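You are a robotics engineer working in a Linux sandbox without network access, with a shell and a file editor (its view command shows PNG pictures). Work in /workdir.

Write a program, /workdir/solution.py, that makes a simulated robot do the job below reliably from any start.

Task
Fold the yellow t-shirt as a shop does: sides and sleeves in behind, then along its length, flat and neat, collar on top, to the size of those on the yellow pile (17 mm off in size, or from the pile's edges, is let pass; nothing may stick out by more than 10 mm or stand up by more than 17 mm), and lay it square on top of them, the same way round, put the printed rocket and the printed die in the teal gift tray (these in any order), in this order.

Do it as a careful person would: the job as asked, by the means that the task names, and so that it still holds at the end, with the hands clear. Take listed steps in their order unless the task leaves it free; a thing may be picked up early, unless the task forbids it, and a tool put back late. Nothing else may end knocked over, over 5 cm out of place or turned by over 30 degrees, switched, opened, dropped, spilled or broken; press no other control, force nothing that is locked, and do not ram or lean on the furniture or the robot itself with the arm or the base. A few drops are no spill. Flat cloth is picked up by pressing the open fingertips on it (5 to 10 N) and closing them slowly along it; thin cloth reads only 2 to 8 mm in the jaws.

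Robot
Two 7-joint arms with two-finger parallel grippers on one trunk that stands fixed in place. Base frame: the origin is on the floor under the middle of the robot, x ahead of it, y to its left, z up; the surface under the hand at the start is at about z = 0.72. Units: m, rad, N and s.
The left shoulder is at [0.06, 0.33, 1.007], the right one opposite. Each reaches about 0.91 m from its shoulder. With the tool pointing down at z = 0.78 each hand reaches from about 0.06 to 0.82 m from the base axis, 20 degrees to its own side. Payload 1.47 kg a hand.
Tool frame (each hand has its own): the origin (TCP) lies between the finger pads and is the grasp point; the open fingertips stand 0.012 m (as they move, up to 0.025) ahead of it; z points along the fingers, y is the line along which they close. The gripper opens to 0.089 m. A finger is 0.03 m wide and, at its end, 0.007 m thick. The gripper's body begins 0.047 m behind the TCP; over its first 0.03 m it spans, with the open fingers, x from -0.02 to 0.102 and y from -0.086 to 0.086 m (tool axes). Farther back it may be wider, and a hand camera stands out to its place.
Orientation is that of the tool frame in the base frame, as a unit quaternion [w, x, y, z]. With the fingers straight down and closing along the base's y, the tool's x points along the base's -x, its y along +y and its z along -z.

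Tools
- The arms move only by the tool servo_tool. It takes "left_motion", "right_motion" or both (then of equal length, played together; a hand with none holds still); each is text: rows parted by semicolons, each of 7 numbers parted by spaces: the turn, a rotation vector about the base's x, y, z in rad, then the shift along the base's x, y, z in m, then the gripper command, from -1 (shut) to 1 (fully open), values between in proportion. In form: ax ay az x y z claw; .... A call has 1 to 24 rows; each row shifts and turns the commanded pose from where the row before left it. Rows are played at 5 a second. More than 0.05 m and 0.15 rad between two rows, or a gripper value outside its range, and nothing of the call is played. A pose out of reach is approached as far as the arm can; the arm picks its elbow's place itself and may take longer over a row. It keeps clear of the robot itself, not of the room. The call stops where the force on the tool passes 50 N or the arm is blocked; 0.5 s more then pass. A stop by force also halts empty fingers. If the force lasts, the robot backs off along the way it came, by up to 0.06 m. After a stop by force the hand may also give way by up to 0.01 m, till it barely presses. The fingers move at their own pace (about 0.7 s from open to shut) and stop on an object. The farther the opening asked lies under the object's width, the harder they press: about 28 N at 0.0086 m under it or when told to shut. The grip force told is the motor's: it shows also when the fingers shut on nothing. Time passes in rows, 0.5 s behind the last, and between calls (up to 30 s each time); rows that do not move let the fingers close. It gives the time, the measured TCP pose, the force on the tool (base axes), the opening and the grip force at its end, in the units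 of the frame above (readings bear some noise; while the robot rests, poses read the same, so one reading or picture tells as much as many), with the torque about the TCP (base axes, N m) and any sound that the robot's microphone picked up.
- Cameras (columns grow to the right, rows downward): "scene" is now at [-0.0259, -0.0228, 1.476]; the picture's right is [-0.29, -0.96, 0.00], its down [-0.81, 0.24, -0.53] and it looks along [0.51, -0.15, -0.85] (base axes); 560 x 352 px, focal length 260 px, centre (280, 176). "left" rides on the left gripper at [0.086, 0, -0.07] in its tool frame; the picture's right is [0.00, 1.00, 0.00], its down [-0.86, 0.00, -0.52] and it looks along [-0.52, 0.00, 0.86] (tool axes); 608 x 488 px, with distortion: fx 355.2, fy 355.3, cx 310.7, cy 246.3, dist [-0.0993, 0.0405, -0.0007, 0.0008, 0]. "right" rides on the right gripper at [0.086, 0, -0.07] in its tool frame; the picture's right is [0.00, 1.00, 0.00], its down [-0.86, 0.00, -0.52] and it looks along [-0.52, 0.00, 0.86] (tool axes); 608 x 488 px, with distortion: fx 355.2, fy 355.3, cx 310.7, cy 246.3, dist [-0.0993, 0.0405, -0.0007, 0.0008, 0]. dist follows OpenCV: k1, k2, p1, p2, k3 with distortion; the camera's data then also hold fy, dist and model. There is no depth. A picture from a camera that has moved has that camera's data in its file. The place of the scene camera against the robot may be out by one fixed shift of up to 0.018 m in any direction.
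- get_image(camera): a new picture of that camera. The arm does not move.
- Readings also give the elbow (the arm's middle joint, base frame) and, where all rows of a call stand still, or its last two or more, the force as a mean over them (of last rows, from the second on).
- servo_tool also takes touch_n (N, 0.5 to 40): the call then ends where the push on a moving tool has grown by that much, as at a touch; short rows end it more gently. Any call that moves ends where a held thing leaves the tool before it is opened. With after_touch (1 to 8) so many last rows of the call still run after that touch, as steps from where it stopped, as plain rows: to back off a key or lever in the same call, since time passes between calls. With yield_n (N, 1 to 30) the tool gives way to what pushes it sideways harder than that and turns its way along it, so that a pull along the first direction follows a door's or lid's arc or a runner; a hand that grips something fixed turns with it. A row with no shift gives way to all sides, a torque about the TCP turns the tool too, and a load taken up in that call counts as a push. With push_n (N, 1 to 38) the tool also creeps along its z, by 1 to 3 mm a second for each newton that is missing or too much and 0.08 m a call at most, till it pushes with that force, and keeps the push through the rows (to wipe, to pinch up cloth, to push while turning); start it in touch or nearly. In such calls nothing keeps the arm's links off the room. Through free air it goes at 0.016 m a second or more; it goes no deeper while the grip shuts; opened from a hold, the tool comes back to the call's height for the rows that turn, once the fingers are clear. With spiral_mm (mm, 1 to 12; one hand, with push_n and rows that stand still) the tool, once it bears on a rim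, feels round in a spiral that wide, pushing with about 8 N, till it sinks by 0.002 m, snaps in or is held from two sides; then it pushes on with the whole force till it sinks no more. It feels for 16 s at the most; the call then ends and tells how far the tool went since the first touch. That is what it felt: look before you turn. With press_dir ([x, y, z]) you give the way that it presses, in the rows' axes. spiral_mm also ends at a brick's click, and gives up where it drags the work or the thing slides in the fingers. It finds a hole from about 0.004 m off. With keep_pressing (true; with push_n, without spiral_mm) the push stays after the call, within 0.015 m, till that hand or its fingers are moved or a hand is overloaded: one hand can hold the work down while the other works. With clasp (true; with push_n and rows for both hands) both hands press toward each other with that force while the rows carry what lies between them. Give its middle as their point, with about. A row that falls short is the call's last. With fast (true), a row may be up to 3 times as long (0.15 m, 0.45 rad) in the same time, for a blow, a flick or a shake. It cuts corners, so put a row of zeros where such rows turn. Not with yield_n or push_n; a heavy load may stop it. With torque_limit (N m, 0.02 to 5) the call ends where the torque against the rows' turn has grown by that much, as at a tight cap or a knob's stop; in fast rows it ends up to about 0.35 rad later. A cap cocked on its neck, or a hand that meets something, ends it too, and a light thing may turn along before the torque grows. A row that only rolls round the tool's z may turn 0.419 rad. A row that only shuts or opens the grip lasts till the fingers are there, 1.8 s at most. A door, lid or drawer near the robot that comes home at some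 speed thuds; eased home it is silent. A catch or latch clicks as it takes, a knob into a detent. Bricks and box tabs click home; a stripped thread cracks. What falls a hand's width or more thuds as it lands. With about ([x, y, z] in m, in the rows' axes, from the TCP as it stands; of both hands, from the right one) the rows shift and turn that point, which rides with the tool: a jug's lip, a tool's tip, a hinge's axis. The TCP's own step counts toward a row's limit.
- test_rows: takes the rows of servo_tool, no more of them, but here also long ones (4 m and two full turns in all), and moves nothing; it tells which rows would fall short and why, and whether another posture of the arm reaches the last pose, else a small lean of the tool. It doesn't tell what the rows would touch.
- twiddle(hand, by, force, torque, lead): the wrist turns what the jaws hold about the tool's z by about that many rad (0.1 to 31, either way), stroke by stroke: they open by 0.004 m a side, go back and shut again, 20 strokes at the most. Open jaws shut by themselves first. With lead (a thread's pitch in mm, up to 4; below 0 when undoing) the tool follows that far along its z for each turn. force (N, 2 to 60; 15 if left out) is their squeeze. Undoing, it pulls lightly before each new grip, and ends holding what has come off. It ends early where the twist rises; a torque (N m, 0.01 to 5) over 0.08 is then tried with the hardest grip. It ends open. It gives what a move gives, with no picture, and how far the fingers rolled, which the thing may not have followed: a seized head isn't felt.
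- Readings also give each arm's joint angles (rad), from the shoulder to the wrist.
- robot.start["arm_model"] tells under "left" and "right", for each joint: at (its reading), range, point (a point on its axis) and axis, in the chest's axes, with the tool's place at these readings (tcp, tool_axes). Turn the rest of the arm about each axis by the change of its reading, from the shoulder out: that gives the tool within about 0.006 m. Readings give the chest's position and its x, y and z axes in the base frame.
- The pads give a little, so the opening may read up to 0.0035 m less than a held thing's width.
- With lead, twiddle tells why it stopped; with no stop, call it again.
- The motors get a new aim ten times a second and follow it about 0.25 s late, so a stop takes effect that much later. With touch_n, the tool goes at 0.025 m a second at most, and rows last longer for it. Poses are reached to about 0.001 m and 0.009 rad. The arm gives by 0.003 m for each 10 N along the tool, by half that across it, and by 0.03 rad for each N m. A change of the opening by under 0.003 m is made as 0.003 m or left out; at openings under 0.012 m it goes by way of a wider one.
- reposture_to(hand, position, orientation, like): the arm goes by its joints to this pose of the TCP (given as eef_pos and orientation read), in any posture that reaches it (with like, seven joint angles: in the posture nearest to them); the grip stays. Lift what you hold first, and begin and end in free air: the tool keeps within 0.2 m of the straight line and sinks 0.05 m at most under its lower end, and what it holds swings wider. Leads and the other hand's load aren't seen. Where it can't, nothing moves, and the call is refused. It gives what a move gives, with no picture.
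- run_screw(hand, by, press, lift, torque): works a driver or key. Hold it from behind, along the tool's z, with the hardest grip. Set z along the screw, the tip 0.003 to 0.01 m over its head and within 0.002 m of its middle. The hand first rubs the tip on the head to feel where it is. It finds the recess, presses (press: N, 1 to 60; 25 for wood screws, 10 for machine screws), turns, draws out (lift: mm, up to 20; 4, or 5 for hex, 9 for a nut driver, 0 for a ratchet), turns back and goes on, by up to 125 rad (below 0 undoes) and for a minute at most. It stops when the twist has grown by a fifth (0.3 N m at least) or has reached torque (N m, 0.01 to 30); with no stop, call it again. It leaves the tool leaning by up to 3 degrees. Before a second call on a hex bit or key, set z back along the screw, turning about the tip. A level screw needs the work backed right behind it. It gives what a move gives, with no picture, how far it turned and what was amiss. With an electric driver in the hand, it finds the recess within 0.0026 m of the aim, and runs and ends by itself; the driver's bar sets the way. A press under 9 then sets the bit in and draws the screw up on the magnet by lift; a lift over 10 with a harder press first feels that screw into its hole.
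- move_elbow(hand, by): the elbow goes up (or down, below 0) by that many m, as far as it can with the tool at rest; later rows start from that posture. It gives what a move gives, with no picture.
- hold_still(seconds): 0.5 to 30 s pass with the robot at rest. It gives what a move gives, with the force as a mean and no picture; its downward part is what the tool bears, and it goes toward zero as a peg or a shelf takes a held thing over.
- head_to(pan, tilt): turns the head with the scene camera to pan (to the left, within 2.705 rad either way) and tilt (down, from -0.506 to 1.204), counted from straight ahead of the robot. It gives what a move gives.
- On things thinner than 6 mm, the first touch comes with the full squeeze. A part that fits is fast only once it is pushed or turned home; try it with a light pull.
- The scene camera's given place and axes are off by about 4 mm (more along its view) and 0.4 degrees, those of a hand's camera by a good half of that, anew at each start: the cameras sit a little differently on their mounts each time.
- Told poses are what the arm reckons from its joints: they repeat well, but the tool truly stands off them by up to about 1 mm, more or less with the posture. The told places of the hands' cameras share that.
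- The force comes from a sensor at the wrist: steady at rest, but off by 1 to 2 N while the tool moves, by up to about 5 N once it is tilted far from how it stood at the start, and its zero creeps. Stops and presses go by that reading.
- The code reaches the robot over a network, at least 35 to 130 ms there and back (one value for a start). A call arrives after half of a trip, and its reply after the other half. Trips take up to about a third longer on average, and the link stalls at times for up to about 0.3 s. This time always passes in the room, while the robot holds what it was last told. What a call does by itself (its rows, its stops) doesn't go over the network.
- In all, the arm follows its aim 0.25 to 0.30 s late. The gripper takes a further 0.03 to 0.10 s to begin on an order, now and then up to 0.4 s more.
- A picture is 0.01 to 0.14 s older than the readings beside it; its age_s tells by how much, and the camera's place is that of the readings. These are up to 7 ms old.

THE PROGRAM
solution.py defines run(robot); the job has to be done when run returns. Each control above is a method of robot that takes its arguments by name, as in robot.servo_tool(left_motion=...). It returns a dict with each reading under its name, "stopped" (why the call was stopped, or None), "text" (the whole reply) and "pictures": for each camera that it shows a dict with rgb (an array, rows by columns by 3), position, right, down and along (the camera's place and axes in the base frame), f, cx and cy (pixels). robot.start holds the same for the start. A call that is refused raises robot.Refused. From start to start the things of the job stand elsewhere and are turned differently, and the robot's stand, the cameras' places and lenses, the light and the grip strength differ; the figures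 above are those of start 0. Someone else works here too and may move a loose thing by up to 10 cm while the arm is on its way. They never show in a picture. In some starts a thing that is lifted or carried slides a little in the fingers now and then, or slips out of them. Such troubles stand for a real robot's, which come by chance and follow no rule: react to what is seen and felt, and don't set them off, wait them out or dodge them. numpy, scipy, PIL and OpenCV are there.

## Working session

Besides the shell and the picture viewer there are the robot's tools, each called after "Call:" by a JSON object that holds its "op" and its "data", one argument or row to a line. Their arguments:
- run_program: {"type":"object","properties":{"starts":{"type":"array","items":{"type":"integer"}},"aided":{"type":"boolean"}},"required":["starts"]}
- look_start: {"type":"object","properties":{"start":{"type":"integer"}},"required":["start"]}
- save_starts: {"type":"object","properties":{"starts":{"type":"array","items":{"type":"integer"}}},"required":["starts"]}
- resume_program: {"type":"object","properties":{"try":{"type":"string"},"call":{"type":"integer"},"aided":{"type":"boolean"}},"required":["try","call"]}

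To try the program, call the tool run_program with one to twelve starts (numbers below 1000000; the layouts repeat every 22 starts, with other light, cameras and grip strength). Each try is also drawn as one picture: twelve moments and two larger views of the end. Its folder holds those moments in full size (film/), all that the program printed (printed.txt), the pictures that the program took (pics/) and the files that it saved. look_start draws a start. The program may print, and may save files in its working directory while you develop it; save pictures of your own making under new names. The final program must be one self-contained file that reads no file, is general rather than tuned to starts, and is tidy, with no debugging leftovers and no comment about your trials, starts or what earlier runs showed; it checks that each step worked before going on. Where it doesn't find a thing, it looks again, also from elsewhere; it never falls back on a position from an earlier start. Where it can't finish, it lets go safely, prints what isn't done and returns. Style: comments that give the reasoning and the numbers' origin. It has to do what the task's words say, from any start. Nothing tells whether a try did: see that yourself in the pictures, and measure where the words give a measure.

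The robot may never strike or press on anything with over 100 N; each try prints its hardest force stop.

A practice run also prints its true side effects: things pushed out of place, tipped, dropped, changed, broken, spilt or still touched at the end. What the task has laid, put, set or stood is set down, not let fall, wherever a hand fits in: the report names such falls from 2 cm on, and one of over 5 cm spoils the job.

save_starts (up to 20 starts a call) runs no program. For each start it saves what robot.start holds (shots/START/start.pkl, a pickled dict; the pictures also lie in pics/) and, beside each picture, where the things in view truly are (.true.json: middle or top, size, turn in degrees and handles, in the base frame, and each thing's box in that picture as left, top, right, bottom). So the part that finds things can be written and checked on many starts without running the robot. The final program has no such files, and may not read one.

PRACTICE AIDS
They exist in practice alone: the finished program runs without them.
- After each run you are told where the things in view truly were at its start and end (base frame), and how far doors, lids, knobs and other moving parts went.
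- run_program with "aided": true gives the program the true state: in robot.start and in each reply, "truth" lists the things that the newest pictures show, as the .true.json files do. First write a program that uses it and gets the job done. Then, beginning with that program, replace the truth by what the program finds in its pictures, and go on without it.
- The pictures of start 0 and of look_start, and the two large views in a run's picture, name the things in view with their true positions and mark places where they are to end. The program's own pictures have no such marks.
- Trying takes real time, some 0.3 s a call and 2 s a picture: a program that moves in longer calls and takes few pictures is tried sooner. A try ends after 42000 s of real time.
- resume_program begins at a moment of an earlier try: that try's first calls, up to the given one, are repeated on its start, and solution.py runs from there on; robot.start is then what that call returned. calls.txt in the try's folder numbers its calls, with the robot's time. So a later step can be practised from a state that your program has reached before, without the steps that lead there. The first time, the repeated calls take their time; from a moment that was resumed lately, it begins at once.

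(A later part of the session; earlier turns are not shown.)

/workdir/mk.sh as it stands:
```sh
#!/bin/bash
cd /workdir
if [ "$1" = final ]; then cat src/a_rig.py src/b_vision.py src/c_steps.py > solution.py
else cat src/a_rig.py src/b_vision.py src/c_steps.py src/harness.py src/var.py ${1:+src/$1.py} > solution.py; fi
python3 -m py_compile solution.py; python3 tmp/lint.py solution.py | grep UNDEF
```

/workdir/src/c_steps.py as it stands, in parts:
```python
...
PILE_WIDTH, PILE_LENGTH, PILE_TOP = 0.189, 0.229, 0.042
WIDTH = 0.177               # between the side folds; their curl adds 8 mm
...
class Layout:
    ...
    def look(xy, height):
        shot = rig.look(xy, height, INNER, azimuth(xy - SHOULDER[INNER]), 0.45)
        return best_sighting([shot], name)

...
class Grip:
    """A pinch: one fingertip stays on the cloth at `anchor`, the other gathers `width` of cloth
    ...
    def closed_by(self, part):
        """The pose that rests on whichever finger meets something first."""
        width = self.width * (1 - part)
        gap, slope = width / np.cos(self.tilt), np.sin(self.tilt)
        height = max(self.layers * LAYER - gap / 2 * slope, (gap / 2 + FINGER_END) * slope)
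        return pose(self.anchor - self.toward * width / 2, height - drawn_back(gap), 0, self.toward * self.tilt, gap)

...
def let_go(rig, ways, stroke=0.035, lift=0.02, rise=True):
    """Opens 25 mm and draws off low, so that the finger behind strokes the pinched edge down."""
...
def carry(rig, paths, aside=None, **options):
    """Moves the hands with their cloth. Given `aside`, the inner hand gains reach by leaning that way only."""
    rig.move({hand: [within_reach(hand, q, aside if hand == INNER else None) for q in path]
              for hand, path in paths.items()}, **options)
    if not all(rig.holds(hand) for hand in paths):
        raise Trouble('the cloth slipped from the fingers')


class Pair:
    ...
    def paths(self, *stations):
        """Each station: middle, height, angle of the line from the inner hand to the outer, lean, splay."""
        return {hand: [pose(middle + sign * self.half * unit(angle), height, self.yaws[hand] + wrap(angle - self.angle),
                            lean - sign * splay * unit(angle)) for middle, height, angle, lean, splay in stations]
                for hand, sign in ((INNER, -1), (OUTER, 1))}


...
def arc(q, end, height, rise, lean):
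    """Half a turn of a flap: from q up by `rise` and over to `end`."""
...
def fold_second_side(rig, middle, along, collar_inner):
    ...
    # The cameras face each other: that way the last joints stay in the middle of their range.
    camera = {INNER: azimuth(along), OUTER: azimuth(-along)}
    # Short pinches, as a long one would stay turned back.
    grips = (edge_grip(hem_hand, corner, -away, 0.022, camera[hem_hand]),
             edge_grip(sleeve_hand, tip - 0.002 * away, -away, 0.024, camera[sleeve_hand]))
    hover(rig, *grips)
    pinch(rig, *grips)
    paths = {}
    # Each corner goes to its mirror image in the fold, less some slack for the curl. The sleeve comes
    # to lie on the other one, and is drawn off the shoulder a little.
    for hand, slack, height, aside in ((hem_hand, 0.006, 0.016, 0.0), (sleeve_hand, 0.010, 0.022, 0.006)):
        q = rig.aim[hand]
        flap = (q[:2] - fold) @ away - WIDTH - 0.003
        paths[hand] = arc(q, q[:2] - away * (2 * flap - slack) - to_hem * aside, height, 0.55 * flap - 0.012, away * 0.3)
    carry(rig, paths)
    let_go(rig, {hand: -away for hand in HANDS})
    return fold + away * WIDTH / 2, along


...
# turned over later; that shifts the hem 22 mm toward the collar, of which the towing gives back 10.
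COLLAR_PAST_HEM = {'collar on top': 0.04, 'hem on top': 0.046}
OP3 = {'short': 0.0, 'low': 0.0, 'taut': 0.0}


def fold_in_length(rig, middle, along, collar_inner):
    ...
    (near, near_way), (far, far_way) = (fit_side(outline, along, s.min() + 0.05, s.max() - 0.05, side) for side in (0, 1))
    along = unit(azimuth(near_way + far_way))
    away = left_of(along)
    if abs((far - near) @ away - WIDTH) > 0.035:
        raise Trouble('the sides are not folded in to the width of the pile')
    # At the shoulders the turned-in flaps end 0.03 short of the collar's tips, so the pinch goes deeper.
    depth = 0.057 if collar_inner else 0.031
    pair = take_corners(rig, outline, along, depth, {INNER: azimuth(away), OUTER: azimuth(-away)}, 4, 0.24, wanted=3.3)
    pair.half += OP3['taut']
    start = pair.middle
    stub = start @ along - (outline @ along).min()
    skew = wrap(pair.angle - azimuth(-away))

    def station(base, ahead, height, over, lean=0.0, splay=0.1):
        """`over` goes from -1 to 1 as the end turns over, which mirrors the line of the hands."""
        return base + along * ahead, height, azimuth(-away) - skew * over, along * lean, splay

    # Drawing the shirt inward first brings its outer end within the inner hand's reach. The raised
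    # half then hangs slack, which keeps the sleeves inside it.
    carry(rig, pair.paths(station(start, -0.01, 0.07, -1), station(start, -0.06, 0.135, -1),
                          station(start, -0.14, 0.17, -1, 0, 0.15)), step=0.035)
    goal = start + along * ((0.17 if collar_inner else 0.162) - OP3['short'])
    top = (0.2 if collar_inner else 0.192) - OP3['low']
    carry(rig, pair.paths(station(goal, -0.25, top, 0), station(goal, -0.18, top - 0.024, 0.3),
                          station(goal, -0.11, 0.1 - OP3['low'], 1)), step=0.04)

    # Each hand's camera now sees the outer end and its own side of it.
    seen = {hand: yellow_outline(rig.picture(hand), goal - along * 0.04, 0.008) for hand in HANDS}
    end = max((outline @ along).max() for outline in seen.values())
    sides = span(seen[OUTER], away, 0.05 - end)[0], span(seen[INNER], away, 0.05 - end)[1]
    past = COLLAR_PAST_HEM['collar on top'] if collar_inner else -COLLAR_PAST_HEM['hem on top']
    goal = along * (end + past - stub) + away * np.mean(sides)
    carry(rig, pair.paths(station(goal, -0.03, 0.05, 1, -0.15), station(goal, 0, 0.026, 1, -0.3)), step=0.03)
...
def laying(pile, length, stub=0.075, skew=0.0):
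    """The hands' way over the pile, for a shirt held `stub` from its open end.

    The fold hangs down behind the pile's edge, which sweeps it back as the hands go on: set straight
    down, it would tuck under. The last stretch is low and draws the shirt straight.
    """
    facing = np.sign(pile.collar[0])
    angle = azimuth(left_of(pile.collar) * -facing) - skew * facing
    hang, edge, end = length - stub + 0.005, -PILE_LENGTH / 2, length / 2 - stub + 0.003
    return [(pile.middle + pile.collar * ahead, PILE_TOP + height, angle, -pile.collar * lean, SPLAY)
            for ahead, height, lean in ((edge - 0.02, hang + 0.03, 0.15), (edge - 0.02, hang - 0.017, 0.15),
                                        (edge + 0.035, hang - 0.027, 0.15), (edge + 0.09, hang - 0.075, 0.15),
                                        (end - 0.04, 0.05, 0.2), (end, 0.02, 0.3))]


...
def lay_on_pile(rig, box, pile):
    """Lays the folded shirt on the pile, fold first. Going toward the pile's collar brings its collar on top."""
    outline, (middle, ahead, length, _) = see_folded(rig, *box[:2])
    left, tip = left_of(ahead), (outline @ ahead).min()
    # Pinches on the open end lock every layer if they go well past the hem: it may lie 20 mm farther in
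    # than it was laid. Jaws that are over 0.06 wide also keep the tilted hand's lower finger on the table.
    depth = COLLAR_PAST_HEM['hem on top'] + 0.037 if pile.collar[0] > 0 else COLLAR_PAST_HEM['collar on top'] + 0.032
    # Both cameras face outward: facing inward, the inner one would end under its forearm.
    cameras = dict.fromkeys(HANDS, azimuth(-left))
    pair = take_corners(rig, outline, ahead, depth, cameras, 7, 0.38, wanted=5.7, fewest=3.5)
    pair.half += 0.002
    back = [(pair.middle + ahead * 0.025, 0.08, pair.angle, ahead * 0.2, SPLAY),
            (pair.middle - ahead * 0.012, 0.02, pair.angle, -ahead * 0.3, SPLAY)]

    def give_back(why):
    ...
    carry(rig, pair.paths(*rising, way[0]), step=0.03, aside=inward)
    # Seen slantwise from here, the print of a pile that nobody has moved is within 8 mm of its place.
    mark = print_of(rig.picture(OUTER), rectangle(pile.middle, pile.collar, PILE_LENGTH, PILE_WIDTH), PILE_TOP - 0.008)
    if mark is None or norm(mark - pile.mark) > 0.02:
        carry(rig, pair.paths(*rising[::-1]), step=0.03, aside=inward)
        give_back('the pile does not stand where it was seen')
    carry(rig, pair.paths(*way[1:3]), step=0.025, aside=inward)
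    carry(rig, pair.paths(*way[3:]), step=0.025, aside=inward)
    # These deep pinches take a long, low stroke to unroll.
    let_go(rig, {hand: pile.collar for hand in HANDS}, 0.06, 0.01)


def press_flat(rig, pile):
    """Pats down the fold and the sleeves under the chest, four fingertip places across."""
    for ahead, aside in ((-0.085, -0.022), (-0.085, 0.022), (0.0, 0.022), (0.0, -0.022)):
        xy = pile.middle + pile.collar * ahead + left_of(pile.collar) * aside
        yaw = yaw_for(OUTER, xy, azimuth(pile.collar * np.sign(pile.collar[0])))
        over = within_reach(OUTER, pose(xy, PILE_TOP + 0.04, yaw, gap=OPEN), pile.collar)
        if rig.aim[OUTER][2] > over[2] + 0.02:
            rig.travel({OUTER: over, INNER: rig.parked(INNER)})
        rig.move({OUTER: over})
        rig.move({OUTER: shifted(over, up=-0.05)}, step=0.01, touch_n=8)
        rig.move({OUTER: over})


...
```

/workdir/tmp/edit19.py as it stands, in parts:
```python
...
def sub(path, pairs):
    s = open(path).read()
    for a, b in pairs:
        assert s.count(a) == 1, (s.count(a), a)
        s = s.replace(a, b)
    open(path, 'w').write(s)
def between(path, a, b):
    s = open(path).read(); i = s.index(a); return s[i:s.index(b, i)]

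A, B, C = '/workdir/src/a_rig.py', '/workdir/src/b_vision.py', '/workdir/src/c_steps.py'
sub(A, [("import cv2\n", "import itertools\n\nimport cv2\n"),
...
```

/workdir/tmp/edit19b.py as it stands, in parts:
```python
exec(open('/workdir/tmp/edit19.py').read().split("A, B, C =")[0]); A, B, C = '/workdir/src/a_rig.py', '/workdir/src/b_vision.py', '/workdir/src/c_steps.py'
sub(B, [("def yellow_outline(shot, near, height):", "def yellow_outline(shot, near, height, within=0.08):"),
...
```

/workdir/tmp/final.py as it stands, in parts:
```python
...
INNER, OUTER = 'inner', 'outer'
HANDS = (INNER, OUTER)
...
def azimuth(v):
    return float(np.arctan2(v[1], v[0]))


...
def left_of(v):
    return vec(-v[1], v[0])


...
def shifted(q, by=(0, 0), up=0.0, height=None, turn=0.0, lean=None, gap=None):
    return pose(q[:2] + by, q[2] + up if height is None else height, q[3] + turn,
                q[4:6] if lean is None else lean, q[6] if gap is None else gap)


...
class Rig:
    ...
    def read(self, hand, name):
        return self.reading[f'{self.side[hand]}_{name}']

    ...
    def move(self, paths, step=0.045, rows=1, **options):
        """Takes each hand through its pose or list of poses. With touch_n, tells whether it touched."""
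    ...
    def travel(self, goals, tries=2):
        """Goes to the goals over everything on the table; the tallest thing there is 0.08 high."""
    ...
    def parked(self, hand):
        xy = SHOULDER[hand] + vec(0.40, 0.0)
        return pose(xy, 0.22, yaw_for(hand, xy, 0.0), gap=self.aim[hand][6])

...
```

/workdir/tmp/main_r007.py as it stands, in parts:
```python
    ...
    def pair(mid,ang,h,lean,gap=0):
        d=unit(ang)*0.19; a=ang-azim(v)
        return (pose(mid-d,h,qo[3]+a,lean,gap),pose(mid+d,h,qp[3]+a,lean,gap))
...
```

```bash
cd /workdir; cp -r src tmp/src_r019; cat > tmp/edit20.py <<'E'
exec(open('/workdir/tmp/edit19.py').read().split("A, B, C =")[0])
C = '/workdir/src/c_steps.py'
sub(C, [
("OP3 = {'short': 0.0, 'low': 0.0, 'taut': 0.0}\n", ""),
("'hem on top': 0.046}", "'hem on top': 0.043}"),
("    pair.half += OP3['taut']\n", "    pair.half += 0.003      # a slack end would sag into a crease\n"),
("((0.17 if collar_inner else 0.162) - OP3['short'])", "(0.17 if collar_inner else 0.162)"),
("(0.2 if collar_inner else 0.192) - OP3['low']", "0.2 if collar_inner else 0.192"),
("0.1 - OP3['low']", "0.1"),
("COLLAR_PAST_HEM['hem on top'] + 0.037", "COLLAR_PAST_HEM['hem on top'] + 0.04"),
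(between(C, "    # Each corner goes to its mirror image", "    carry(rig, paths)"),
'''    # Each corner goes to its mirror image in the fold, less some slack for the curl. The hem is made the
    # narrower end, as it will lie hidden under the collar. The sleeve comes to lie on the other one, and
    # is eased toward the collar so that it doesn't pull its shoulder in.
    for hand, slack, height, aside in ((hem_hand, -0.001, 0.016, 0.001), (sleeve_hand, 0.012, 0.022, 0.009)):
        q = rig.aim[hand]
        flap = (q[:2] - fold) @ away - WIDTH - 0.003
        paths[hand] = arc(q, q[:2] - away * (2 * flap - slack) - to_hem * aside, height, 0.55 * flap - 0.012, away * 0.3)
'''),
("    hang, edge, end = length - stub + 0.005, -PILE_LENGTH / 2, length / 2 - stub + 0.003\n",
 "    hang, edge = length - stub + 0.005, -PILE_LENGTH / 2\n"
 "    end = length / 2 - stub + (0.008 if facing > 0 else 0.003)      # a shirt that is turned over loses more to slack\n"),
(between(C, "    # These deep pinches take a long", "def press_flat"),
'''    # The deeper pinches take a long, low stroke to unroll; after the others that could drag the shirt along.
    let_go(rig, {hand: pile.collar for hand in HANDS}, *((0.06, 0.01) if pile.collar[0] > 0 else (0.048, 0.022)))


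def smooth(rig, start, way):
    """Strokes the shirt on the pile with one finger as the jaws open, while the other holds it at `start`."""
    grip = Grip(OUTER, start, -way, 0.085, azimuth(left_of(way) * np.sign(left_of(way) @ (1, -1))))
    narrow = grip.closed_by(0.85)
    over = shifted(grip.pose + narrow - grip.closed_by(0), up=PILE_TOP + 0.04)
    if rig.aim[OUTER][2] > over[2] + 0.02:
        rig.travel({OUTER: over, INNER: rig.parked(INNER)})
    rig.move({OUTER: over})
    rig.move({OUTER: shifted(over, up=-0.05)}, step=0.01, touch_n=4)
    rig.move({OUTER: [rig.aim[OUTER] + grip.closed_by(part) - narrow for part in np.linspace(0.85, 0, 10)[1:]]}, push_n=4)
    rig.move({OUTER: shifted(rig.aim[OUTER], up=0.045)})


def smooth_shoulders(rig, pile):
    for side in (-1, 1):
        smooth(rig, pile.middle + pile.collar * 0.02 + left_of(pile.collar) * side * 0.066, pile.collar)


def smooth_chest(rig, pile):
    for side in (-1, 1):
        smooth(rig, pile.middle + pile.collar * 0.015 - left_of(pile.collar) * side * 0.003, left_of(pile.collar) * side)


'''),
])
E
python3 tmp/edit20.py; cat > src/var.py <<'E'
_press = press_flat
def stage_a(rig, pile): rig.look(pile.middle, 0.36)
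def stage_b(rig, pile): rig.look(pile.middle, 0.36)
def stage_c(rig, pile): rig.look(pile.middle, 0.36)
def press_flat(rig, pile):
    stage_a(rig, pile); smooth_shoulders(rig, pile)
    stage_b(rig, pile); smooth_chest(rig, pile)
    stage_c(rig, pile); _press(rig, pile)
E
./mk.sh; cat tmp/mock.py; python3 tmp/mock.py runs/019_start145 | tail -20
```

```text
"""mock.py RUNDIR: smoke test of solution.py with an ideal robot and the pictures of an earlier run"""
import sys, os, glob, json, pickle, traceback, cv2, numpy as np
from scipy.spatial.transform import Rotation as R
d = os.path.abspath(sys.argv[1]); s = int(d.split('start')[-1])
os.makedirs(f'/workdir/tmp/mock_start{s}', exist_ok=True); os.chdir(f'/workdir/tmp/mock_start{s}')
files = sorted(glob.glob(d + '/p*.json'))
def pick(*keys, no=()): return [f for f in files if any(k in os.path.basename(f) for k in keys) and not any(k in os.path.basename(f) for k in no)]
piles = pick('see_pile')
Q = {'Layout': files[:4], 'take_fold_line': pick('take_fold_line') or files[:1] + pick('seen_at'), 'fold_second_side': pick('fold_second_side'), 'fold_in_length': pick('fold_in_length'),
     'see_folded': pick('see_package', 'see_folded'), 'see_pile': piles[:1], 'lay_on_pile': pick('lay_on_pile', no=['see_package', 'see_folded']), 'put_in_tray': pick('put_in_tray'), 'find': pick('find'), 'stereo': files[:1]}
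class Refused(Exception): pass
class Robot:
    Refused = Refused
    def __init__(s):
        s.start = pickle.load(open('/workdir/shots/0/start.pkl', 'rb')); s.t = 0
        s.p = {h: np.array(s.start[h + '_eef_pos']) for h in ('left', 'right')}
        s.r = {h: R.from_quat(np.roll(s.start[h + '_orientation'], -1)) for h in s.p}
        s.yaw = dict.fromkeys(s.p, 0.); s.o = dict.fromkeys(s.p, .089); s.calls = 0
    def reply(s, push=False):
        L = {'t': s.t, 'stopped': None, 'text': ''}
        for h, sg in (('left', 1), ('right', -1)):
            az = np.arctan2(s.p[h][1] - .33 * sg, s.p[h][0] - .06)
            L.update({h + '_eef_pos': list(s.p[h]), h + '_orientation': list(np.roll(s.r[h].as_quat(), 1)), h + '_contact_force': [0, 0, 6 * push], h + '_torque': [0, 0, 0],
                      h + '_opening': s.o[h], h + '_joint angles': [-sg * az, 0, 0, 1, 0, 1, sg * (s.yaw[h] - az) - np.pi]})
        return L
    def servo_tool(s, left_motion=None, right_motion=None, **o):
        names = [f.name for f in traceback.extract_stack()]; s.calls += 1
        if left_motion and right_motion: assert left_motion.count(';') == right_motion.count(';')
        for h, m in (('left', left_motion), ('right', right_motion)):
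            if not m: continue
            rows = np.array([[float(v) for v in r.split()] for r in m.split(';')]); assert len(rows) <= 24
            for r in rows:
                assert np.linalg.norm(r[:3]) <= .15 and np.linalg.norm(r[3:6]) <= .05 and abs(r[6]) <= 1, r
                s.p[h] = s.p[h] + r[3:6]; s.r[h] = R.from_rotvec(r[:3]) * s.r[h]; s.yaw[h] += r[2]
                s.o[h] = max((r[6] + 1) / 2 * .089, .025 if 'put_in_tray' in names else .006)
        s.t += .5 + .2 * len(rows)
        return s.reply('push_n' in o)
    def reposture_to(s, **k): return s.reply()
    def get_image(s, camera):
        names = [f.name for f in traceback.extract_stack()][::-1]
        key = next((n for n in names if n in Q), 'Layout')
        f = Q[key].pop(0) if len(Q[key]) > 1 else Q[key][0]
        j = json.load(open(f)); j['rgb'] = cv2.imread(f[:-5] + '.png')[:, :, ::-1].copy(); t = j.pop('truth'); j.pop('mirror')
        if key == 'see_pile':
            import inspect
            fr = next(x.frame for x in inspect.stack() if x.function == 'see_pile'); near, collar = fr.f_locals['near'], fr.f_locals['collar']
            if collar is not None:
                home = next(x.frame for x in inspect.stack() if x.function == 'onto_pile').f_locals['home']; m = fr.f_locals['rig'].mirror
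                rot = R.from_rotvec([0, 0, m[1] * (np.arctan2(collar[1], collar[0]) - np.arctan2(home.collar[1], home.collar[0]))])
                j['position'] = rot.apply(np.array(j['position']) - np.r_[home.middle, 0] * m) + np.r_[near, 0] * m
                for a in ('right', 'down', 'along'): j[a] = rot.apply(j[a])
        return {'pictures': {camera: j}, 'truth': t}
G = {'__name__': 'solution'}
exec(compile(open('/workdir/solution.py').read(), '/workdir/solution.py', 'exec'), G)
r = Robot(); G['run'](r); print('calls', r.calls, 'time', round(r.t))
calls 182 time 293
```

```bash
cd /workdir; python3 - <<'E'
exec(open('/workdir/tmp/edit19.py').read().split("A, B, C =")[0])
sub('/workdir/src/c_steps.py', [("up=PILE_TOP + 0.04)\n    if rig.aim[OUTER][2] > over[2] + 0.02:\n        rig.travel({OUTER: over, INNER: rig.parked(INNER)})\n    rig.move({OUTER: over})\n    rig.move({OUTER: shifted(over, up=-0.05)}, step=0.01, touch_n=4)",
 "up=PILE_TOP + 0.05)\n    if rig.aim[OUTER][2] > over[2] + 0.02:\n        rig.travel({OUTER: over, INNER: rig.parked(INNER)})\n    rig.move({OUTER: [over, shifted(over, up=-0.02)]})\n    rig.move({OUTER: shifted(over, up=-0.06)}, step=0.01, touch_n=4)"),
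 ("rig.move({OUTER: shifted(rig.aim[OUTER], up=0.045)})", "rig.move({OUTER: shifted(rig.aim[OUTER], up=0.04)})")])
E
cat > src/var.py <<'E'
_press = press_flat
def stage_a(rig, pile): rig.look(pile.middle, 0.36)
def stage_b(rig, pile): rig.look(pile.middle, 0.36)
def stage_c(rig, pile): rig.look(pile.middle, 0.36)
def press_flat(rig, pile):
    for stage, step in ((stage_a, smooth_shoulders), (stage_b, smooth_chest), (stage_c, _press)):
        stage(rig, pile)
        try: step(rig, pile)
        except OutOfReach: pass
E
./mk.sh; python3 tmp/mock.py runs/019_start193 | tail; grep -A1 smooth tmp/mock_start193/log.txt | grep -v '^--' | cut -c1-110 | head -44
```

```text
calls 182 time 301
185.7    8 onto_pile.press_flat.smooth_shoulders.smooth.travel n=14
      i [0.46  0.33  0.22  3.142 0.    0.   ] F=[0, 0, 0] o=0.0250001 q=-0.0 0.0 0.0 1.0 0.0 1.0 0.2 T=[0, 0, 
186.6    8 onto_pile.press_flat.smooth_shoulders.smooth n=2
      o [ 0.387 -0.398  0.077 -4.765  0.     0.   ] F=[0, 0, 0] o=0.01275014 q=-0.2 0.0 0.0 1.0 0.0 1.0 1.4 T=
187.9    8 onto_pile.press_flat.smooth_shoulders.smooth n=4
      o [ 0.387 -0.398  0.037 -4.765  0.     0.   ] F=[0, 0, 0] o=0.01275014 q=-0.2 0.0 0.0 1.0 0.0 1.0 1.4 T=
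190.2    8 onto_pile.press_flat.smooth_shoulders.smooth n=9
      o [ 0.351 -0.396  0.026 -4.765  0.     0.   ] F=[0, 0, 6] o=0.08499989499999999 q=-0.2 0.0 0.0 1.0 0.0 1
190.9    8 onto_pile.press_flat.smooth_shoulders.smooth n=1
      o [ 0.351 -0.396  0.066 -4.765  0.     0.   ] F=[0, 0, 0] o=0.08499989499999999 q=-0.2 0.0 0.0 1.0 0.0 1
192.4    8 onto_pile.press_flat.smooth_shoulders.smooth n=5
      o [ 0.38  -0.53   0.08  -4.765  0.     0.   ] F=[0, 0, 0] o=0.01275014 q=-0.6 0.0 0.0 1.0 0.0 1.0 1.0 T=
193.7    8 onto_pile.press_flat.smooth_shoulders.smooth n=4
      o [ 0.38  -0.53   0.04  -4.765  0.     0.   ] F=[0, 0, 0] o=0.01275014 q=-0.6 0.0 0.0 1.0 0.0 1.0 1.0 T=
196.0    8 onto_pile.press_flat.smooth_shoulders.smooth n=9
      o [ 0.344 -0.528  0.029 -4.765  0.     0.   ] F=[0, 0, 6] o=0.08499989499999999 q=-0.6 0.0 0.0 1.0 0.0 1
196.7    8 onto_pile.press_flat.smooth_shoulders.smooth n=1
      o [ 0.344 -0.528  0.069 -4.765  0.     0.   ] F=[0, 0, 0] o=0.08499989499999999 q=-0.6 0.0 0.0 1.0 0.0 1
202.2    8 onto_pile.press_flat.smooth_chest.smooth.travel n=4
      i [0.46  0.33  0.22  3.142 0.    0.   ] F=[0, 0, 0] o=0.0250001 q=-0.0 0.0 0.0 1.0 0.0 1.0 0.2 T=[0, 0, 
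203.1    8 onto_pile.press_flat.smooth_chest.smooth n=2
      o [ 0.395 -0.461  0.077 -3.194 -0.     0.   ] F=[0, 0, 0] o=0.01275014 q=-0.4 0.0 0.0 1.0 0.0 1.0 -0.3 T
204.4    8 onto_pile.press_flat.smooth_chest.smooth n=4
      o [ 0.395 -0.461  0.037 -3.194 -0.     0.   ] F=[0, 0, 0] o=0.01275014 q=-0.4 0.0 0.0 1.0 0.0 1.0 -0.3 T
206.7    8 onto_pile.press_flat.smooth_chest.smooth n=9
      o [ 0.397 -0.425  0.026 -3.194 -0.     0.   ] F=[0, 0, 6] o=0.08499989499999999 q=-0.3 0.0 0.0 1.0 0.0 1
207.4    8 onto_pile.press_flat.smooth_chest.smooth n=1
      o [ 0.397 -0.425  0.066 -3.194 -0.     0.   ] F=[0, 0, 0] o=0.08499989499999999 q=-0.3 0.0 0.0 1.0 0.0 1
208.5    8 onto_pile.press_flat.smooth_chest.smooth n=3
      o [ 0.395 -0.468  0.08  -3.194 -0.     0.   ] F=[0, 0, 0] o=0.01275014 q=-0.4 0.0 0.0 1.0 0.0 1.0 -0.3 T
209.8    8 onto_pile.press_flat.smooth_chest.smooth n=4
      o [ 0.395 -0.468  0.04  -3.194 -0.     0.   ] F=[0, 0, 0] o=0.01275014 q=-0.4 0.0 0.0 1.0 0.0 1.0 -0.3 T
212.1    8 onto_pile.press_flat.smooth_chest.smooth n=9
      o [ 0.393 -0.504  0.029 -3.194 -0.     0.   ] F=[0, 0, 6] o=0.08499989499999999 q=-0.5 0.0 0.0 1.0 0.0 1
212.8    8 onto_pile.press_flat.smooth_chest.smooth n=1
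      o [ 0.393 -0.504  0.069 -3.194 -0.     0.   ] F=[0, 0, 0] o=0.08499989499999999 q=-0.5 0.0 0.0 1.0 0.0 1
```

Call:
{"op": "run_program", "data": {
  "starts": [198,199,205,206,209,213,201,202,207,208,214,218],
  "aided": true
}}

```text
start 198: the program ran to its end; ended at 330 s after 183 calls; force stops 0; side effects: none; picture: runs/020_start198/film.png
truly, at the start (base frame, m): yellow t-shirt middle [0.594, -0.193, 0.722], its own corners (two of the hem, then the upper outer ends) [[0.35, -0.046, 0.722], [0.377, -0.377, 0.722], [0.728, -0.436, 0.723], [0.689, 0.067, 0.723]], the middle of its top edge [0.796, -0.177, 0.722], 100% lying open; printed rocket middle [0.399, 0.188, 0.751], turned -85.0 degrees; teal gift tray top [0.536, 0.112, 0.724], turned -99.0 degrees; printed die middle [0.361, 0.057, 0.734], turned -140.0 degrees; teal gift tray middle [0.536, 0.112, 0.735], turned -99.0 degrees
truly, at the end (base frame, m): yellow t-shirt middle [0.49, -0.616, 0.771], its own corners (two of the hem, then the upper outer ends) [[0.576, -0.595, 0.771], [0.568, -0.643, 0.771], [0.536, -0.568, 0.772], [0.512, -0.676, 0.775]], the middle of its top edge [0.602, -0.624, 0.746], 28% lying open; printed rocket middle [0.399, 0.188, 0.751], turned -85.0 degrees; teal gift tray top [0.536, 0.112, 0.724], turned -99.0 degrees; printed die middle [0.361, 0.057, 0.734], turned -140.0 degrees; folded yellow t-shirt middle [0.483, -0.622, 0.751], turned -88.0 degrees; folded yellow t-shirt middle [0.492, -0.62, 0.73], turned -89.0 degrees; teal gift tray middle [0.536, 0.112, 0.735], turned -99.0 degrees
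  ( Trouble the shirt does not lie square on the pile ['onto_pile'] )
Not done: laying it on the pile, putting the rocket and the die in the tray (the shirt does not lie square on the pile).

start 199: the program ran to its end; ended at 438 s after 252 calls; force stops 0; side effects: none; picture: runs/020_start199/film.png
truly, at the start (base frame, m): yellow t-shirt middle [0.563, -0.206, 0.722], its own corners (two of the hem, then the upper outer ends) [[0.33, -0.041, 0.722], [0.333, -0.374, 0.722], [0.68, -0.457, 0.723], [0.676, 0.047, 0.723]], the middle of its top edge [0.766, -0.204, 0.722], 100% lying open; printed rocket middle [0.331, 0.102, 0.751], turned -175.0 degrees; teal gift tray top [0.494, 0.213, 0.724], turned -99.0 degrees; printed die middle [0.455, 0.04, 0.734], turned -179.0 degrees; teal gift tray middle [0.494, 0.213, 0.735], turned -99.0 degrees; folded yellow t-shirt middle [0.513, -0.597, 0.751], turned -93.0 degrees; folded yellow t-shirt middle [0.523, -0.597, 0.73], turned -96.0 degrees
truly, at the end (base frame, m): yellow t-shirt middle [0.502, -0.593, 0.773], its own corners (two of the hem, then the upper outer ends) [[0.594, -0.562, 0.773], [0.587, -0.622, 0.769], [0.547, -0.532, 0.772], [0.539, -0.651, 0.775]], the middle of its top edge [0.617, -0.602, 0.763], 27% lying open; printed rocket middle [0.526, 0.206, 0.755], turned -154.0 degrees; teal gift tray top [0.494, 0.213, 0.724], turned -99.0 degrees; printed die middle [0.459, 0.219, 0.738], turned 171.0 degrees; teal gift tray middle [0.494, 0.213, 0.735], turned -99.0 degrees; folded yellow t-shirt middle [0.521, -0.6, 0.751], turned -95.0 degrees; folded yellow t-shirt middle [0.527, -0.605, 0.73], turned -96.0 degrees

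start 205: the program ran to its end; ended at 321 s after 178 calls; force stops 0; side effects: none; picture: runs/020_start205/film.png
truly, at the start (base frame, m): yellow t-shirt middle [0.626, -0.239, 0.722], its own corners (two of the hem, then the upper outer ends) [[0.401, -0.064, 0.722], [0.389, -0.397, 0.722], [0.731, -0.495, 0.723], [0.75, 0.009, 0.723]], the middle of its top edge [0.829, -0.247, 0.722], 100% lying open; printed rocket middle [0.43, 0.232, 0.751], turned -167.0 degrees; teal gift tray top [0.566, 0.166, 0.724], turned -90.0 degrees; printed die middle [0.397, 0.003, 0.734], turned 22.0 degrees; teal gift tray middle [0.566, 0.166, 0.735], turned -90.0 degrees
truly, at the end (base frame, m): yellow t-shirt middle [0.637, -0.645, 0.772], its own corners (two of the hem, then the upper outer ends) [[0.738, -0.634, 0.765], [0.695, -0.705, 0.771], [0.689, -0.625, 0.768], [0.635, -0.719, 0.775]], the middle of its top edge [0.754, -0.675, 0.759], 29% lying open; printed rocket middle [0.43, 0.232, 0.751], turned -167.0 degrees; teal gift tray top [0.566, 0.166, 0.724], turned -90.0 degrees; printed die middle [0.397, 0.005, 0.734], turned 20.0 degrees; folded yellow t-shirt middle [0.637, -0.645, 0.751], turned -107.0 degrees; folded yellow t-shirt middle [0.642, -0.649, 0.73], turned -108.0 degrees; teal gift tray middle [0.566, 0.166, 0.735], turned -90.0 degrees
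  ( Trouble the shirt does not lie square on the pile ['onto_pile'] )
Not done: laying it on the pile, putting the rocket and the die in the tray (the shirt does not lie square on the pile).

start 206: the program ran to its end; ended at 436 s after 253 calls; force stops 0; side effects: none; picture: runs/020_start206/film.png
truly, at the start (base frame, m): yellow t-shirt middle [0.53, -0.197, 0.722], its own corners (two of the hem, then the upper outer ends) [[0.296, -0.034, 0.722], [0.302, -0.367, 0.722], [0.649, -0.447, 0.723], [0.64, 0.057, 0.723]], the middle of its top edge [0.733, -0.193, 0.722], 100% lying open; printed rocket middle [0.318, 0.175, 0.751], turned -70.0 degrees; teal gift tray top [0.574, 0.207, 0.724], turned -32.0 degrees; printed die middle [0.459, 0.08, 0.734], turned -177.0 degrees; teal gift tray middle [0.574, 0.207, 0.735], turned -32.0 degrees
truly, at the end (base frame, m): yellow t-shirt middle [0.518, -0.612, 0.771], its own corners (two of the hem, then the upper outer ends) [[0.605, -0.605, 0.768], [0.581, -0.661, 0.77], [0.576, -0.571, 0.771], [0.535, -0.676, 0.775]], the middle of its top edge [0.63, -0.658, 0.762], 29% lying open; printed rocket middle [0.596, 0.239, 0.755], turned 17.0 degrees; teal gift tray top [0.574, 0.207, 0.724], turned -32.0 degrees; printed die middle [0.555, 0.178, 0.738], turned -122.0 degrees; teal gift tray middle [0.574, 0.207, 0.735], turned -32.0 degrees; folded yellow t-shirt middle [0.515, -0.617, 0.751], turned -115.0 degrees; folded yellow t-shirt middle [0.519, -0.616, 0.73], turned -116.0 degrees

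start 209: the program ran to its end; ended at 414 s after 229 calls; force stops 0; side effects: none; picture: runs/020_start209/film.png
truly, at the start (base frame, m): yellow t-shirt middle [0.546, -0.2, 0.722], its own corners (two of the hem, then the upper outer ends) [[0.315, -0.033, 0.722], [0.315, -0.366, 0.722], [0.661, -0.452, 0.723], [0.661, 0.053, 0.723]], the middle of its top edge [0.749, -0.2, 0.722], 100% lying open; printed rocket middle [0.312, 0.064, 0.751], turned -137.0 degrees; teal gift tray top [0.603, 0.189, 0.724], turned -111.0 degrees; printed die middle [0.424, 0.038, 0.734], turned 105.0 degrees; teal gift tray middle [0.603, 0.189, 0.735], turned -111.0 degrees
truly, at the end (base frame, m): yellow t-shirt middle [0.617, -0.602, 0.772], its own corners (two of the hem, then the upper outer ends) [[0.715, -0.604, 0.767], [0.677, -0.666, 0.771], [0.671, -0.565, 0.771], [0.627, -0.666, 0.778]], the middle of its top edge [0.72, -0.66, 0.761], 29% lying open; printed rocket middle [0.637, 0.172, 0.755], turned -99.0 degrees; teal gift tray top [0.603, 0.189, 0.724], turned -111.0 degrees; printed die middle [0.571, 0.203, 0.738], turned 160.0 degrees; teal gift tray middle [0.603, 0.189, 0.735], turned -111.0 degrees; folded yellow t-shirt middle [0.618, -0.601, 0.751], turned -115.0 degrees; folded yellow t-shirt middle [0.622, -0.601, 0.73], turned -117.0 degrees

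start 213: the program ran to its end; ended at 387 s after 215 calls; force stops 0; side effects: none; picture: runs/020_start213/film.png
truly, at the start (base frame, m): yellow t-shirt middle [0.561, -0.203, 0.722], its own corners (two of the hem, then the upper outer ends) [[0.328, -0.038, 0.722], [0.331, -0.371, 0.722], [0.678, -0.454, 0.723], [0.674, 0.05, 0.723]], the middle of its top edge [0.764, -0.201, 0.722], 100% lying open; printed rocket middle [0.349, 0.229, 0.751], turned -115.0 degrees; teal gift tray top [0.654, 0.193, 0.724], turned -121.0 degrees; printed die middle [0.375, 0.08, 0.734], turned 12.0 degrees; teal gift tray middle [0.654, 0.193, 0.735], turned -121.0 degrees
truly, at the end (base frame, m): yellow t-shirt middle [0.518, -0.61, 0.772], its own corners (two of the hem, then the upper outer ends) [[0.594, -0.54, 0.771], [0.614, -0.603, 0.771], [0.532, -0.543, 0.774], [0.567, -0.648, 0.776]], the middle of its top edge [0.621, -0.567, 0.763], 28% lying open; printed rocket middle [0.684, 0.173, 0.755], turned -117.0 degrees; teal gift tray top [0.654, 0.193, 0.724], turned -121.0 degrees; printed die middle [0.626, 0.214, 0.738], turned 59.0 degrees; teal gift tray middle [0.654, 0.193, 0.735], turned -121.0 degrees; folded yellow t-shirt middle [0.527, -0.61, 0.751], turned -67.0 degrees; folded yellow t-shirt middle [0.537, -0.609, 0.73], turned -68.0 degrees

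start 201: the program ran to its end; ended at 365 s after 191 calls; force stops 0; side effects: none; picture: runs/020_start201/film.png
truly, at the start (base frame, m): yellow t-shirt middle [0.54, 0.139, 0.722], its own corners (two of the hem, then the upper outer ends) [[0.77, -0.03, 0.722], [0.773, 0.303, 0.722], [0.428, 0.393, 0.723], [0.423, -0.112, 0.723]], the middle of its top edge [0.337, 0.141, 0.722], 100% lying open; printed rocket middle [0.793, -0.246, 0.751], turned 92.0 degrees; teal gift tray top [0.579, -0.3, 0.724], turned -163.0 degrees; printed die middle [0.727, -0.091, 0.734], turned -22.0 degrees; teal gift tray middle [0.579, -0.3, 0.735], turned -163.0 degrees
truly, at the end (base frame, m): yellow t-shirt middle [0.724, 0.581, 0.771], its own corners (two of the hem, then the upper outer ends) [[0.656, 0.558, 0.768], [0.656, 0.603, 0.769], [0.681, 0.552, 0.769], [0.677, 0.643, 0.776]], the middle of its top edge [0.618, 0.588, 0.733], 28% lying open; printed rocket middle [0.793, -0.246, 0.751], turned 92.0 degrees; teal gift tray top [0.579, -0.3, 0.724], turned -163.0 degrees; printed die middle [0.727, -0.091, 0.734], turned -22.0 degrees; folded yellow t-shirt middle [0.737, 0.582, 0.751], turned 85.0 degrees; teal gift tray middle [0.579, -0.3, 0.735], turned -163.0 degrees; folded yellow t-shirt middle [0.731, 0.589, 0.73], turned 83.0 degrees
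  ( Trouble the shirt does not lie square on the pile ['onto_pile'] )
Not done: laying it on the pile, putting the rocket and the die in the tray (the shirt does not lie square on the pile).

start 202: the program ran to its end; ended at 411 s after 228 calls; force stops 0; side effects: none; picture: runs/020_start202/film.png
truly, at the start (base frame, m): yellow t-shirt middle [0.607, 0.274, 0.722], its own corners (two of the hem, then the upper outer ends) [[0.848, 0.121, 0.722], [0.828, 0.454, 0.722], [0.477, 0.518, 0.723], [0.508, 0.015, 0.723]], the middle of its top edge [0.404, 0.261, 0.722], 100% lying open; printed rocket middle [0.648, -0.04, 0.751], turned 0.0 degrees; teal gift tray top [0.53, -0.119, 0.724], turned 11.0 degrees; printed die middle [0.669, 0.046, 0.734], turned -153.0 degrees; teal gift tray middle [0.53, -0.119, 0.735], turned 11.0 degrees
truly, at the end (base frame, m): yellow t-shirt middle [0.608, 0.708, 0.772], its own corners (two of the hem, then the upper outer ends) [[0.53, 0.659, 0.77], [0.517, 0.705, 0.772], [0.591, 0.672, 0.769], [0.559, 0.746, 0.775]], the middle of its top edge [0.492, 0.684, 0.763], 29% lying open; printed rocket middle [0.542, -0.153, 0.755], turned 71.0 degrees; teal gift tray top [0.53, -0.119, 0.724], turned 11.0 degrees; printed die middle [0.527, -0.088, 0.738], turned -79.0 degrees; teal gift tray middle [0.53, -0.119, 0.735], turned 11.0 degrees

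start 207: the program ran to its end; ended at 460 s after 257 calls; force stops 0; side effects: none; picture: runs/020_start207/film.png
truly, at the start (base frame, m): yellow t-shirt middle [0.574, 0.241, 0.722], its own corners (two of the hem, then the upper outer ends) [[0.795, 0.062, 0.722], [0.815, 0.394, 0.722], [0.474, 0.5, 0.723], [0.445, -0.004, 0.723]], the middle of its top edge [0.371, 0.253, 0.722], 100% lying open; printed rocket middle [0.618, 0.003, 0.751], turned -72.0 degrees; teal gift tray top [0.504, -0.152, 0.724], turned 108.0 degrees; printed die middle [0.676, -0.121, 0.734], turned -53.0 degrees
truly, at the end (base frame, m): yellow t-shirt middle [0.676, 0.68, 0.773], its own corners (two of the hem, then the upper outer ends) [[0.578, 0.672, 0.771], [0.597, 0.728, 0.771], [0.617, 0.677, 0.77], [0.695, 0.673, 0.773]], the middle of its top edge [0.567, 0.7, 0.763], 28% lying open; printed rocket middle [0.471, -0.166, 0.755], turned -83.0 degrees; teal gift tray top [0.504, -0.152, 0.724], turned 108.0 degrees; printed die middle [0.538, -0.141, 0.738], turned -71.0 degrees; teal gift tray middle [0.504, -0.152, 0.735], turned 108.0 degrees

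start 208: the program ran to its end; ended at 399 s after 223 calls; force stops 0; side effects: none; picture: runs/020_start208/film.png
truly, at the start (base frame, m): yellow t-shirt middle [0.593, 0.288, 0.722], its own corners (two of the hem, then the upper outer ends) [[0.831, 0.13, 0.722], [0.818, 0.463, 0.722], [0.468, 0.535, 0.723], [0.488, 0.031, 0.723]], the middle of its top edge [0.39, 0.28, 0.722], 100% lying open; printed rocket middle [0.735, -0.144, 0.751], turned 174.0 degrees; teal gift tray top [0.571, -0.075, 0.724], turned 79.0 degrees; printed die middle [0.716, 0.028, 0.734], turned -107.0 degrees; teal gift tray middle [0.571, -0.075, 0.735], turned 79.0 degrees
truly, at the end (base frame, m): yellow t-shirt middle [0.475, 0.742, 0.771], its own corners (two of the hem, then the upper outer ends) [[0.42, 0.659, 0.768], [0.393, 0.72, 0.775], [0.43, 0.808, 0.753], [0.421, 0.795, 0.778]], the middle of its top edge [0.352, 0.73, 0.763], 30% lying open; printed rocket middle [0.735, -0.144, 0.751], turned 174.0 degrees; teal gift tray top [0.571, -0.075, 0.724], turned 79.0 degrees; printed die middle [0.716, 0.028, 0.734], turned -107.0 degrees; folded yellow t-shirt middle [0.473, 0.714, 0.751], turned 114.0 degrees; folded yellow t-shirt middle [0.466, 0.715, 0.73], turned 113.0 degrees; teal gift tray middle [0.571, -0.075, 0.735], turned 79.0 degrees
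  ( Trouble the shirt does not lie square on the pile ['onto_pile'] )
Not done: laying it on the pile, putting the rocket and the die in the tray (the shirt does not lie square on the pile).

start 214: the program ran to its end; ended at 357 s after 193 calls; force stops 0; side effects: none; picture: runs/020_start214/film.png
truly, at the start (base frame, m): yellow t-shirt middle [0.679, 0.131, 0.722], its own corners (two of the hem, then the upper outer ends) [[0.914, -0.031, 0.722], [0.907, 0.302, 0.722], [0.559, 0.381, 0.723], [0.569, -0.124, 0.723]], the middle of its top edge [0.476, 0.127, 0.722], 100% lying open; printed rocket middle [0.711, -0.183, 0.751], turned 158.0 degrees; teal gift tray top [0.588, -0.238, 0.724], turned 94.0 degrees; printed die middle [0.744, -0.108, 0.734], turned -54.0 degrees; teal gift tray middle [0.588, -0.238, 0.735], turned 94.0 degrees
truly, at the end (base frame, m): yellow t-shirt middle [0.652, 0.576, 0.772], its own corners (two of the hem, then the upper outer ends) [[0.557, 0.562, 0.768], [0.578, 0.63, 0.772], [0.62, 0.634, 0.771], [0.639, 0.646, 0.78]], the middle of its top edge [0.553, 0.624, 0.763], 29% lying open; printed rocket middle [0.711, -0.183, 0.751], turned 158.0 degrees; teal gift tray top [0.588, -0.238, 0.724], turned 94.0 degrees; printed die middle [0.744, -0.108, 0.734], turned -54.0 degrees; folded yellow t-shirt middle [0.64, 0.551, 0.751], turned 74.0 degrees; folded yellow t-shirt middle [0.635, 0.557, 0.73], turned 73.0 degrees; teal gift tray middle [0.588, -0.238, 0.735], turned 94.0 degrees; wax rag middle [0.55, 0.97, 0.903], its own corners [[0.485, 1.036, 0.901], [0.484, 1.03, 0.903], [0.488, 1.031, 0.904], [0.491, 1.034, 0.906]], 27% lying open
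  ( Trouble the shirt does not lie square on the pile ['onto_pile'] )
Not done: laying it on the pile, putting the rocket and the die in the tray (the shirt does not lie square on the pile).

start 218: the program ran to its end; ended at 366 s after 196 calls; force stops 0; side effects: none; picture: runs/020_start218/film.png
truly, at the start (base frame, m): yellow t-shirt middle [0.628, 0.146, 0.722], its own corners (two of the hem, then the upper outer ends) [[0.853, -0.028, 0.722], [0.865, 0.304, 0.722], [0.522, 0.402, 0.723], [0.504, -0.102, 0.723]], the middle of its top edge [0.425, 0.153, 0.722], 100% lying open; printed rocket middle [0.699, -0.322, 0.751], turned -139.0 degrees; teal gift tray top [0.502, -0.225, 0.724], turned 81.0 degrees; printed die middle [0.756, -0.187, 0.734], turned -45.0 degrees; teal gift tray middle [0.502, -0.225, 0.735], turned 81.0 degrees
truly, at the end (base frame, m): yellow t-shirt middle [0.661, 0.589, 0.772], its own corners (two of the hem, then the upper outer ends) [[0.603, 0.518, 0.768], [0.571, 0.625, 0.77], [0.641, 0.691, 0.722], [0.643, 0.508, 0.77]], the middle of its top edge [0.539, 0.581, 0.756], 32% lying open; printed rocket middle [0.699, -0.322, 0.751], turned -139.0 degrees; teal gift tray top [0.502, -0.225, 0.724], turned 81.0 degrees; printed die middle [0.756, -0.187, 0.734], turned -45.0 degrees; folded yellow t-shirt middle [0.66, 0.586, 0.751], turned 105.0 degrees; teal gift tray middle [0.502, -0.225, 0.735], turned 81.0 degrees; folded yellow t-shirt middle [0.655, 0.577, 0.73], turned 105.0 degrees
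  ( Trouble the shirt does not lie square on the pile ['onto_pile'] )
Not done: laying it on the pile, putting the rocket and the die in the tray (the shirt does not lie square on the pile).
```

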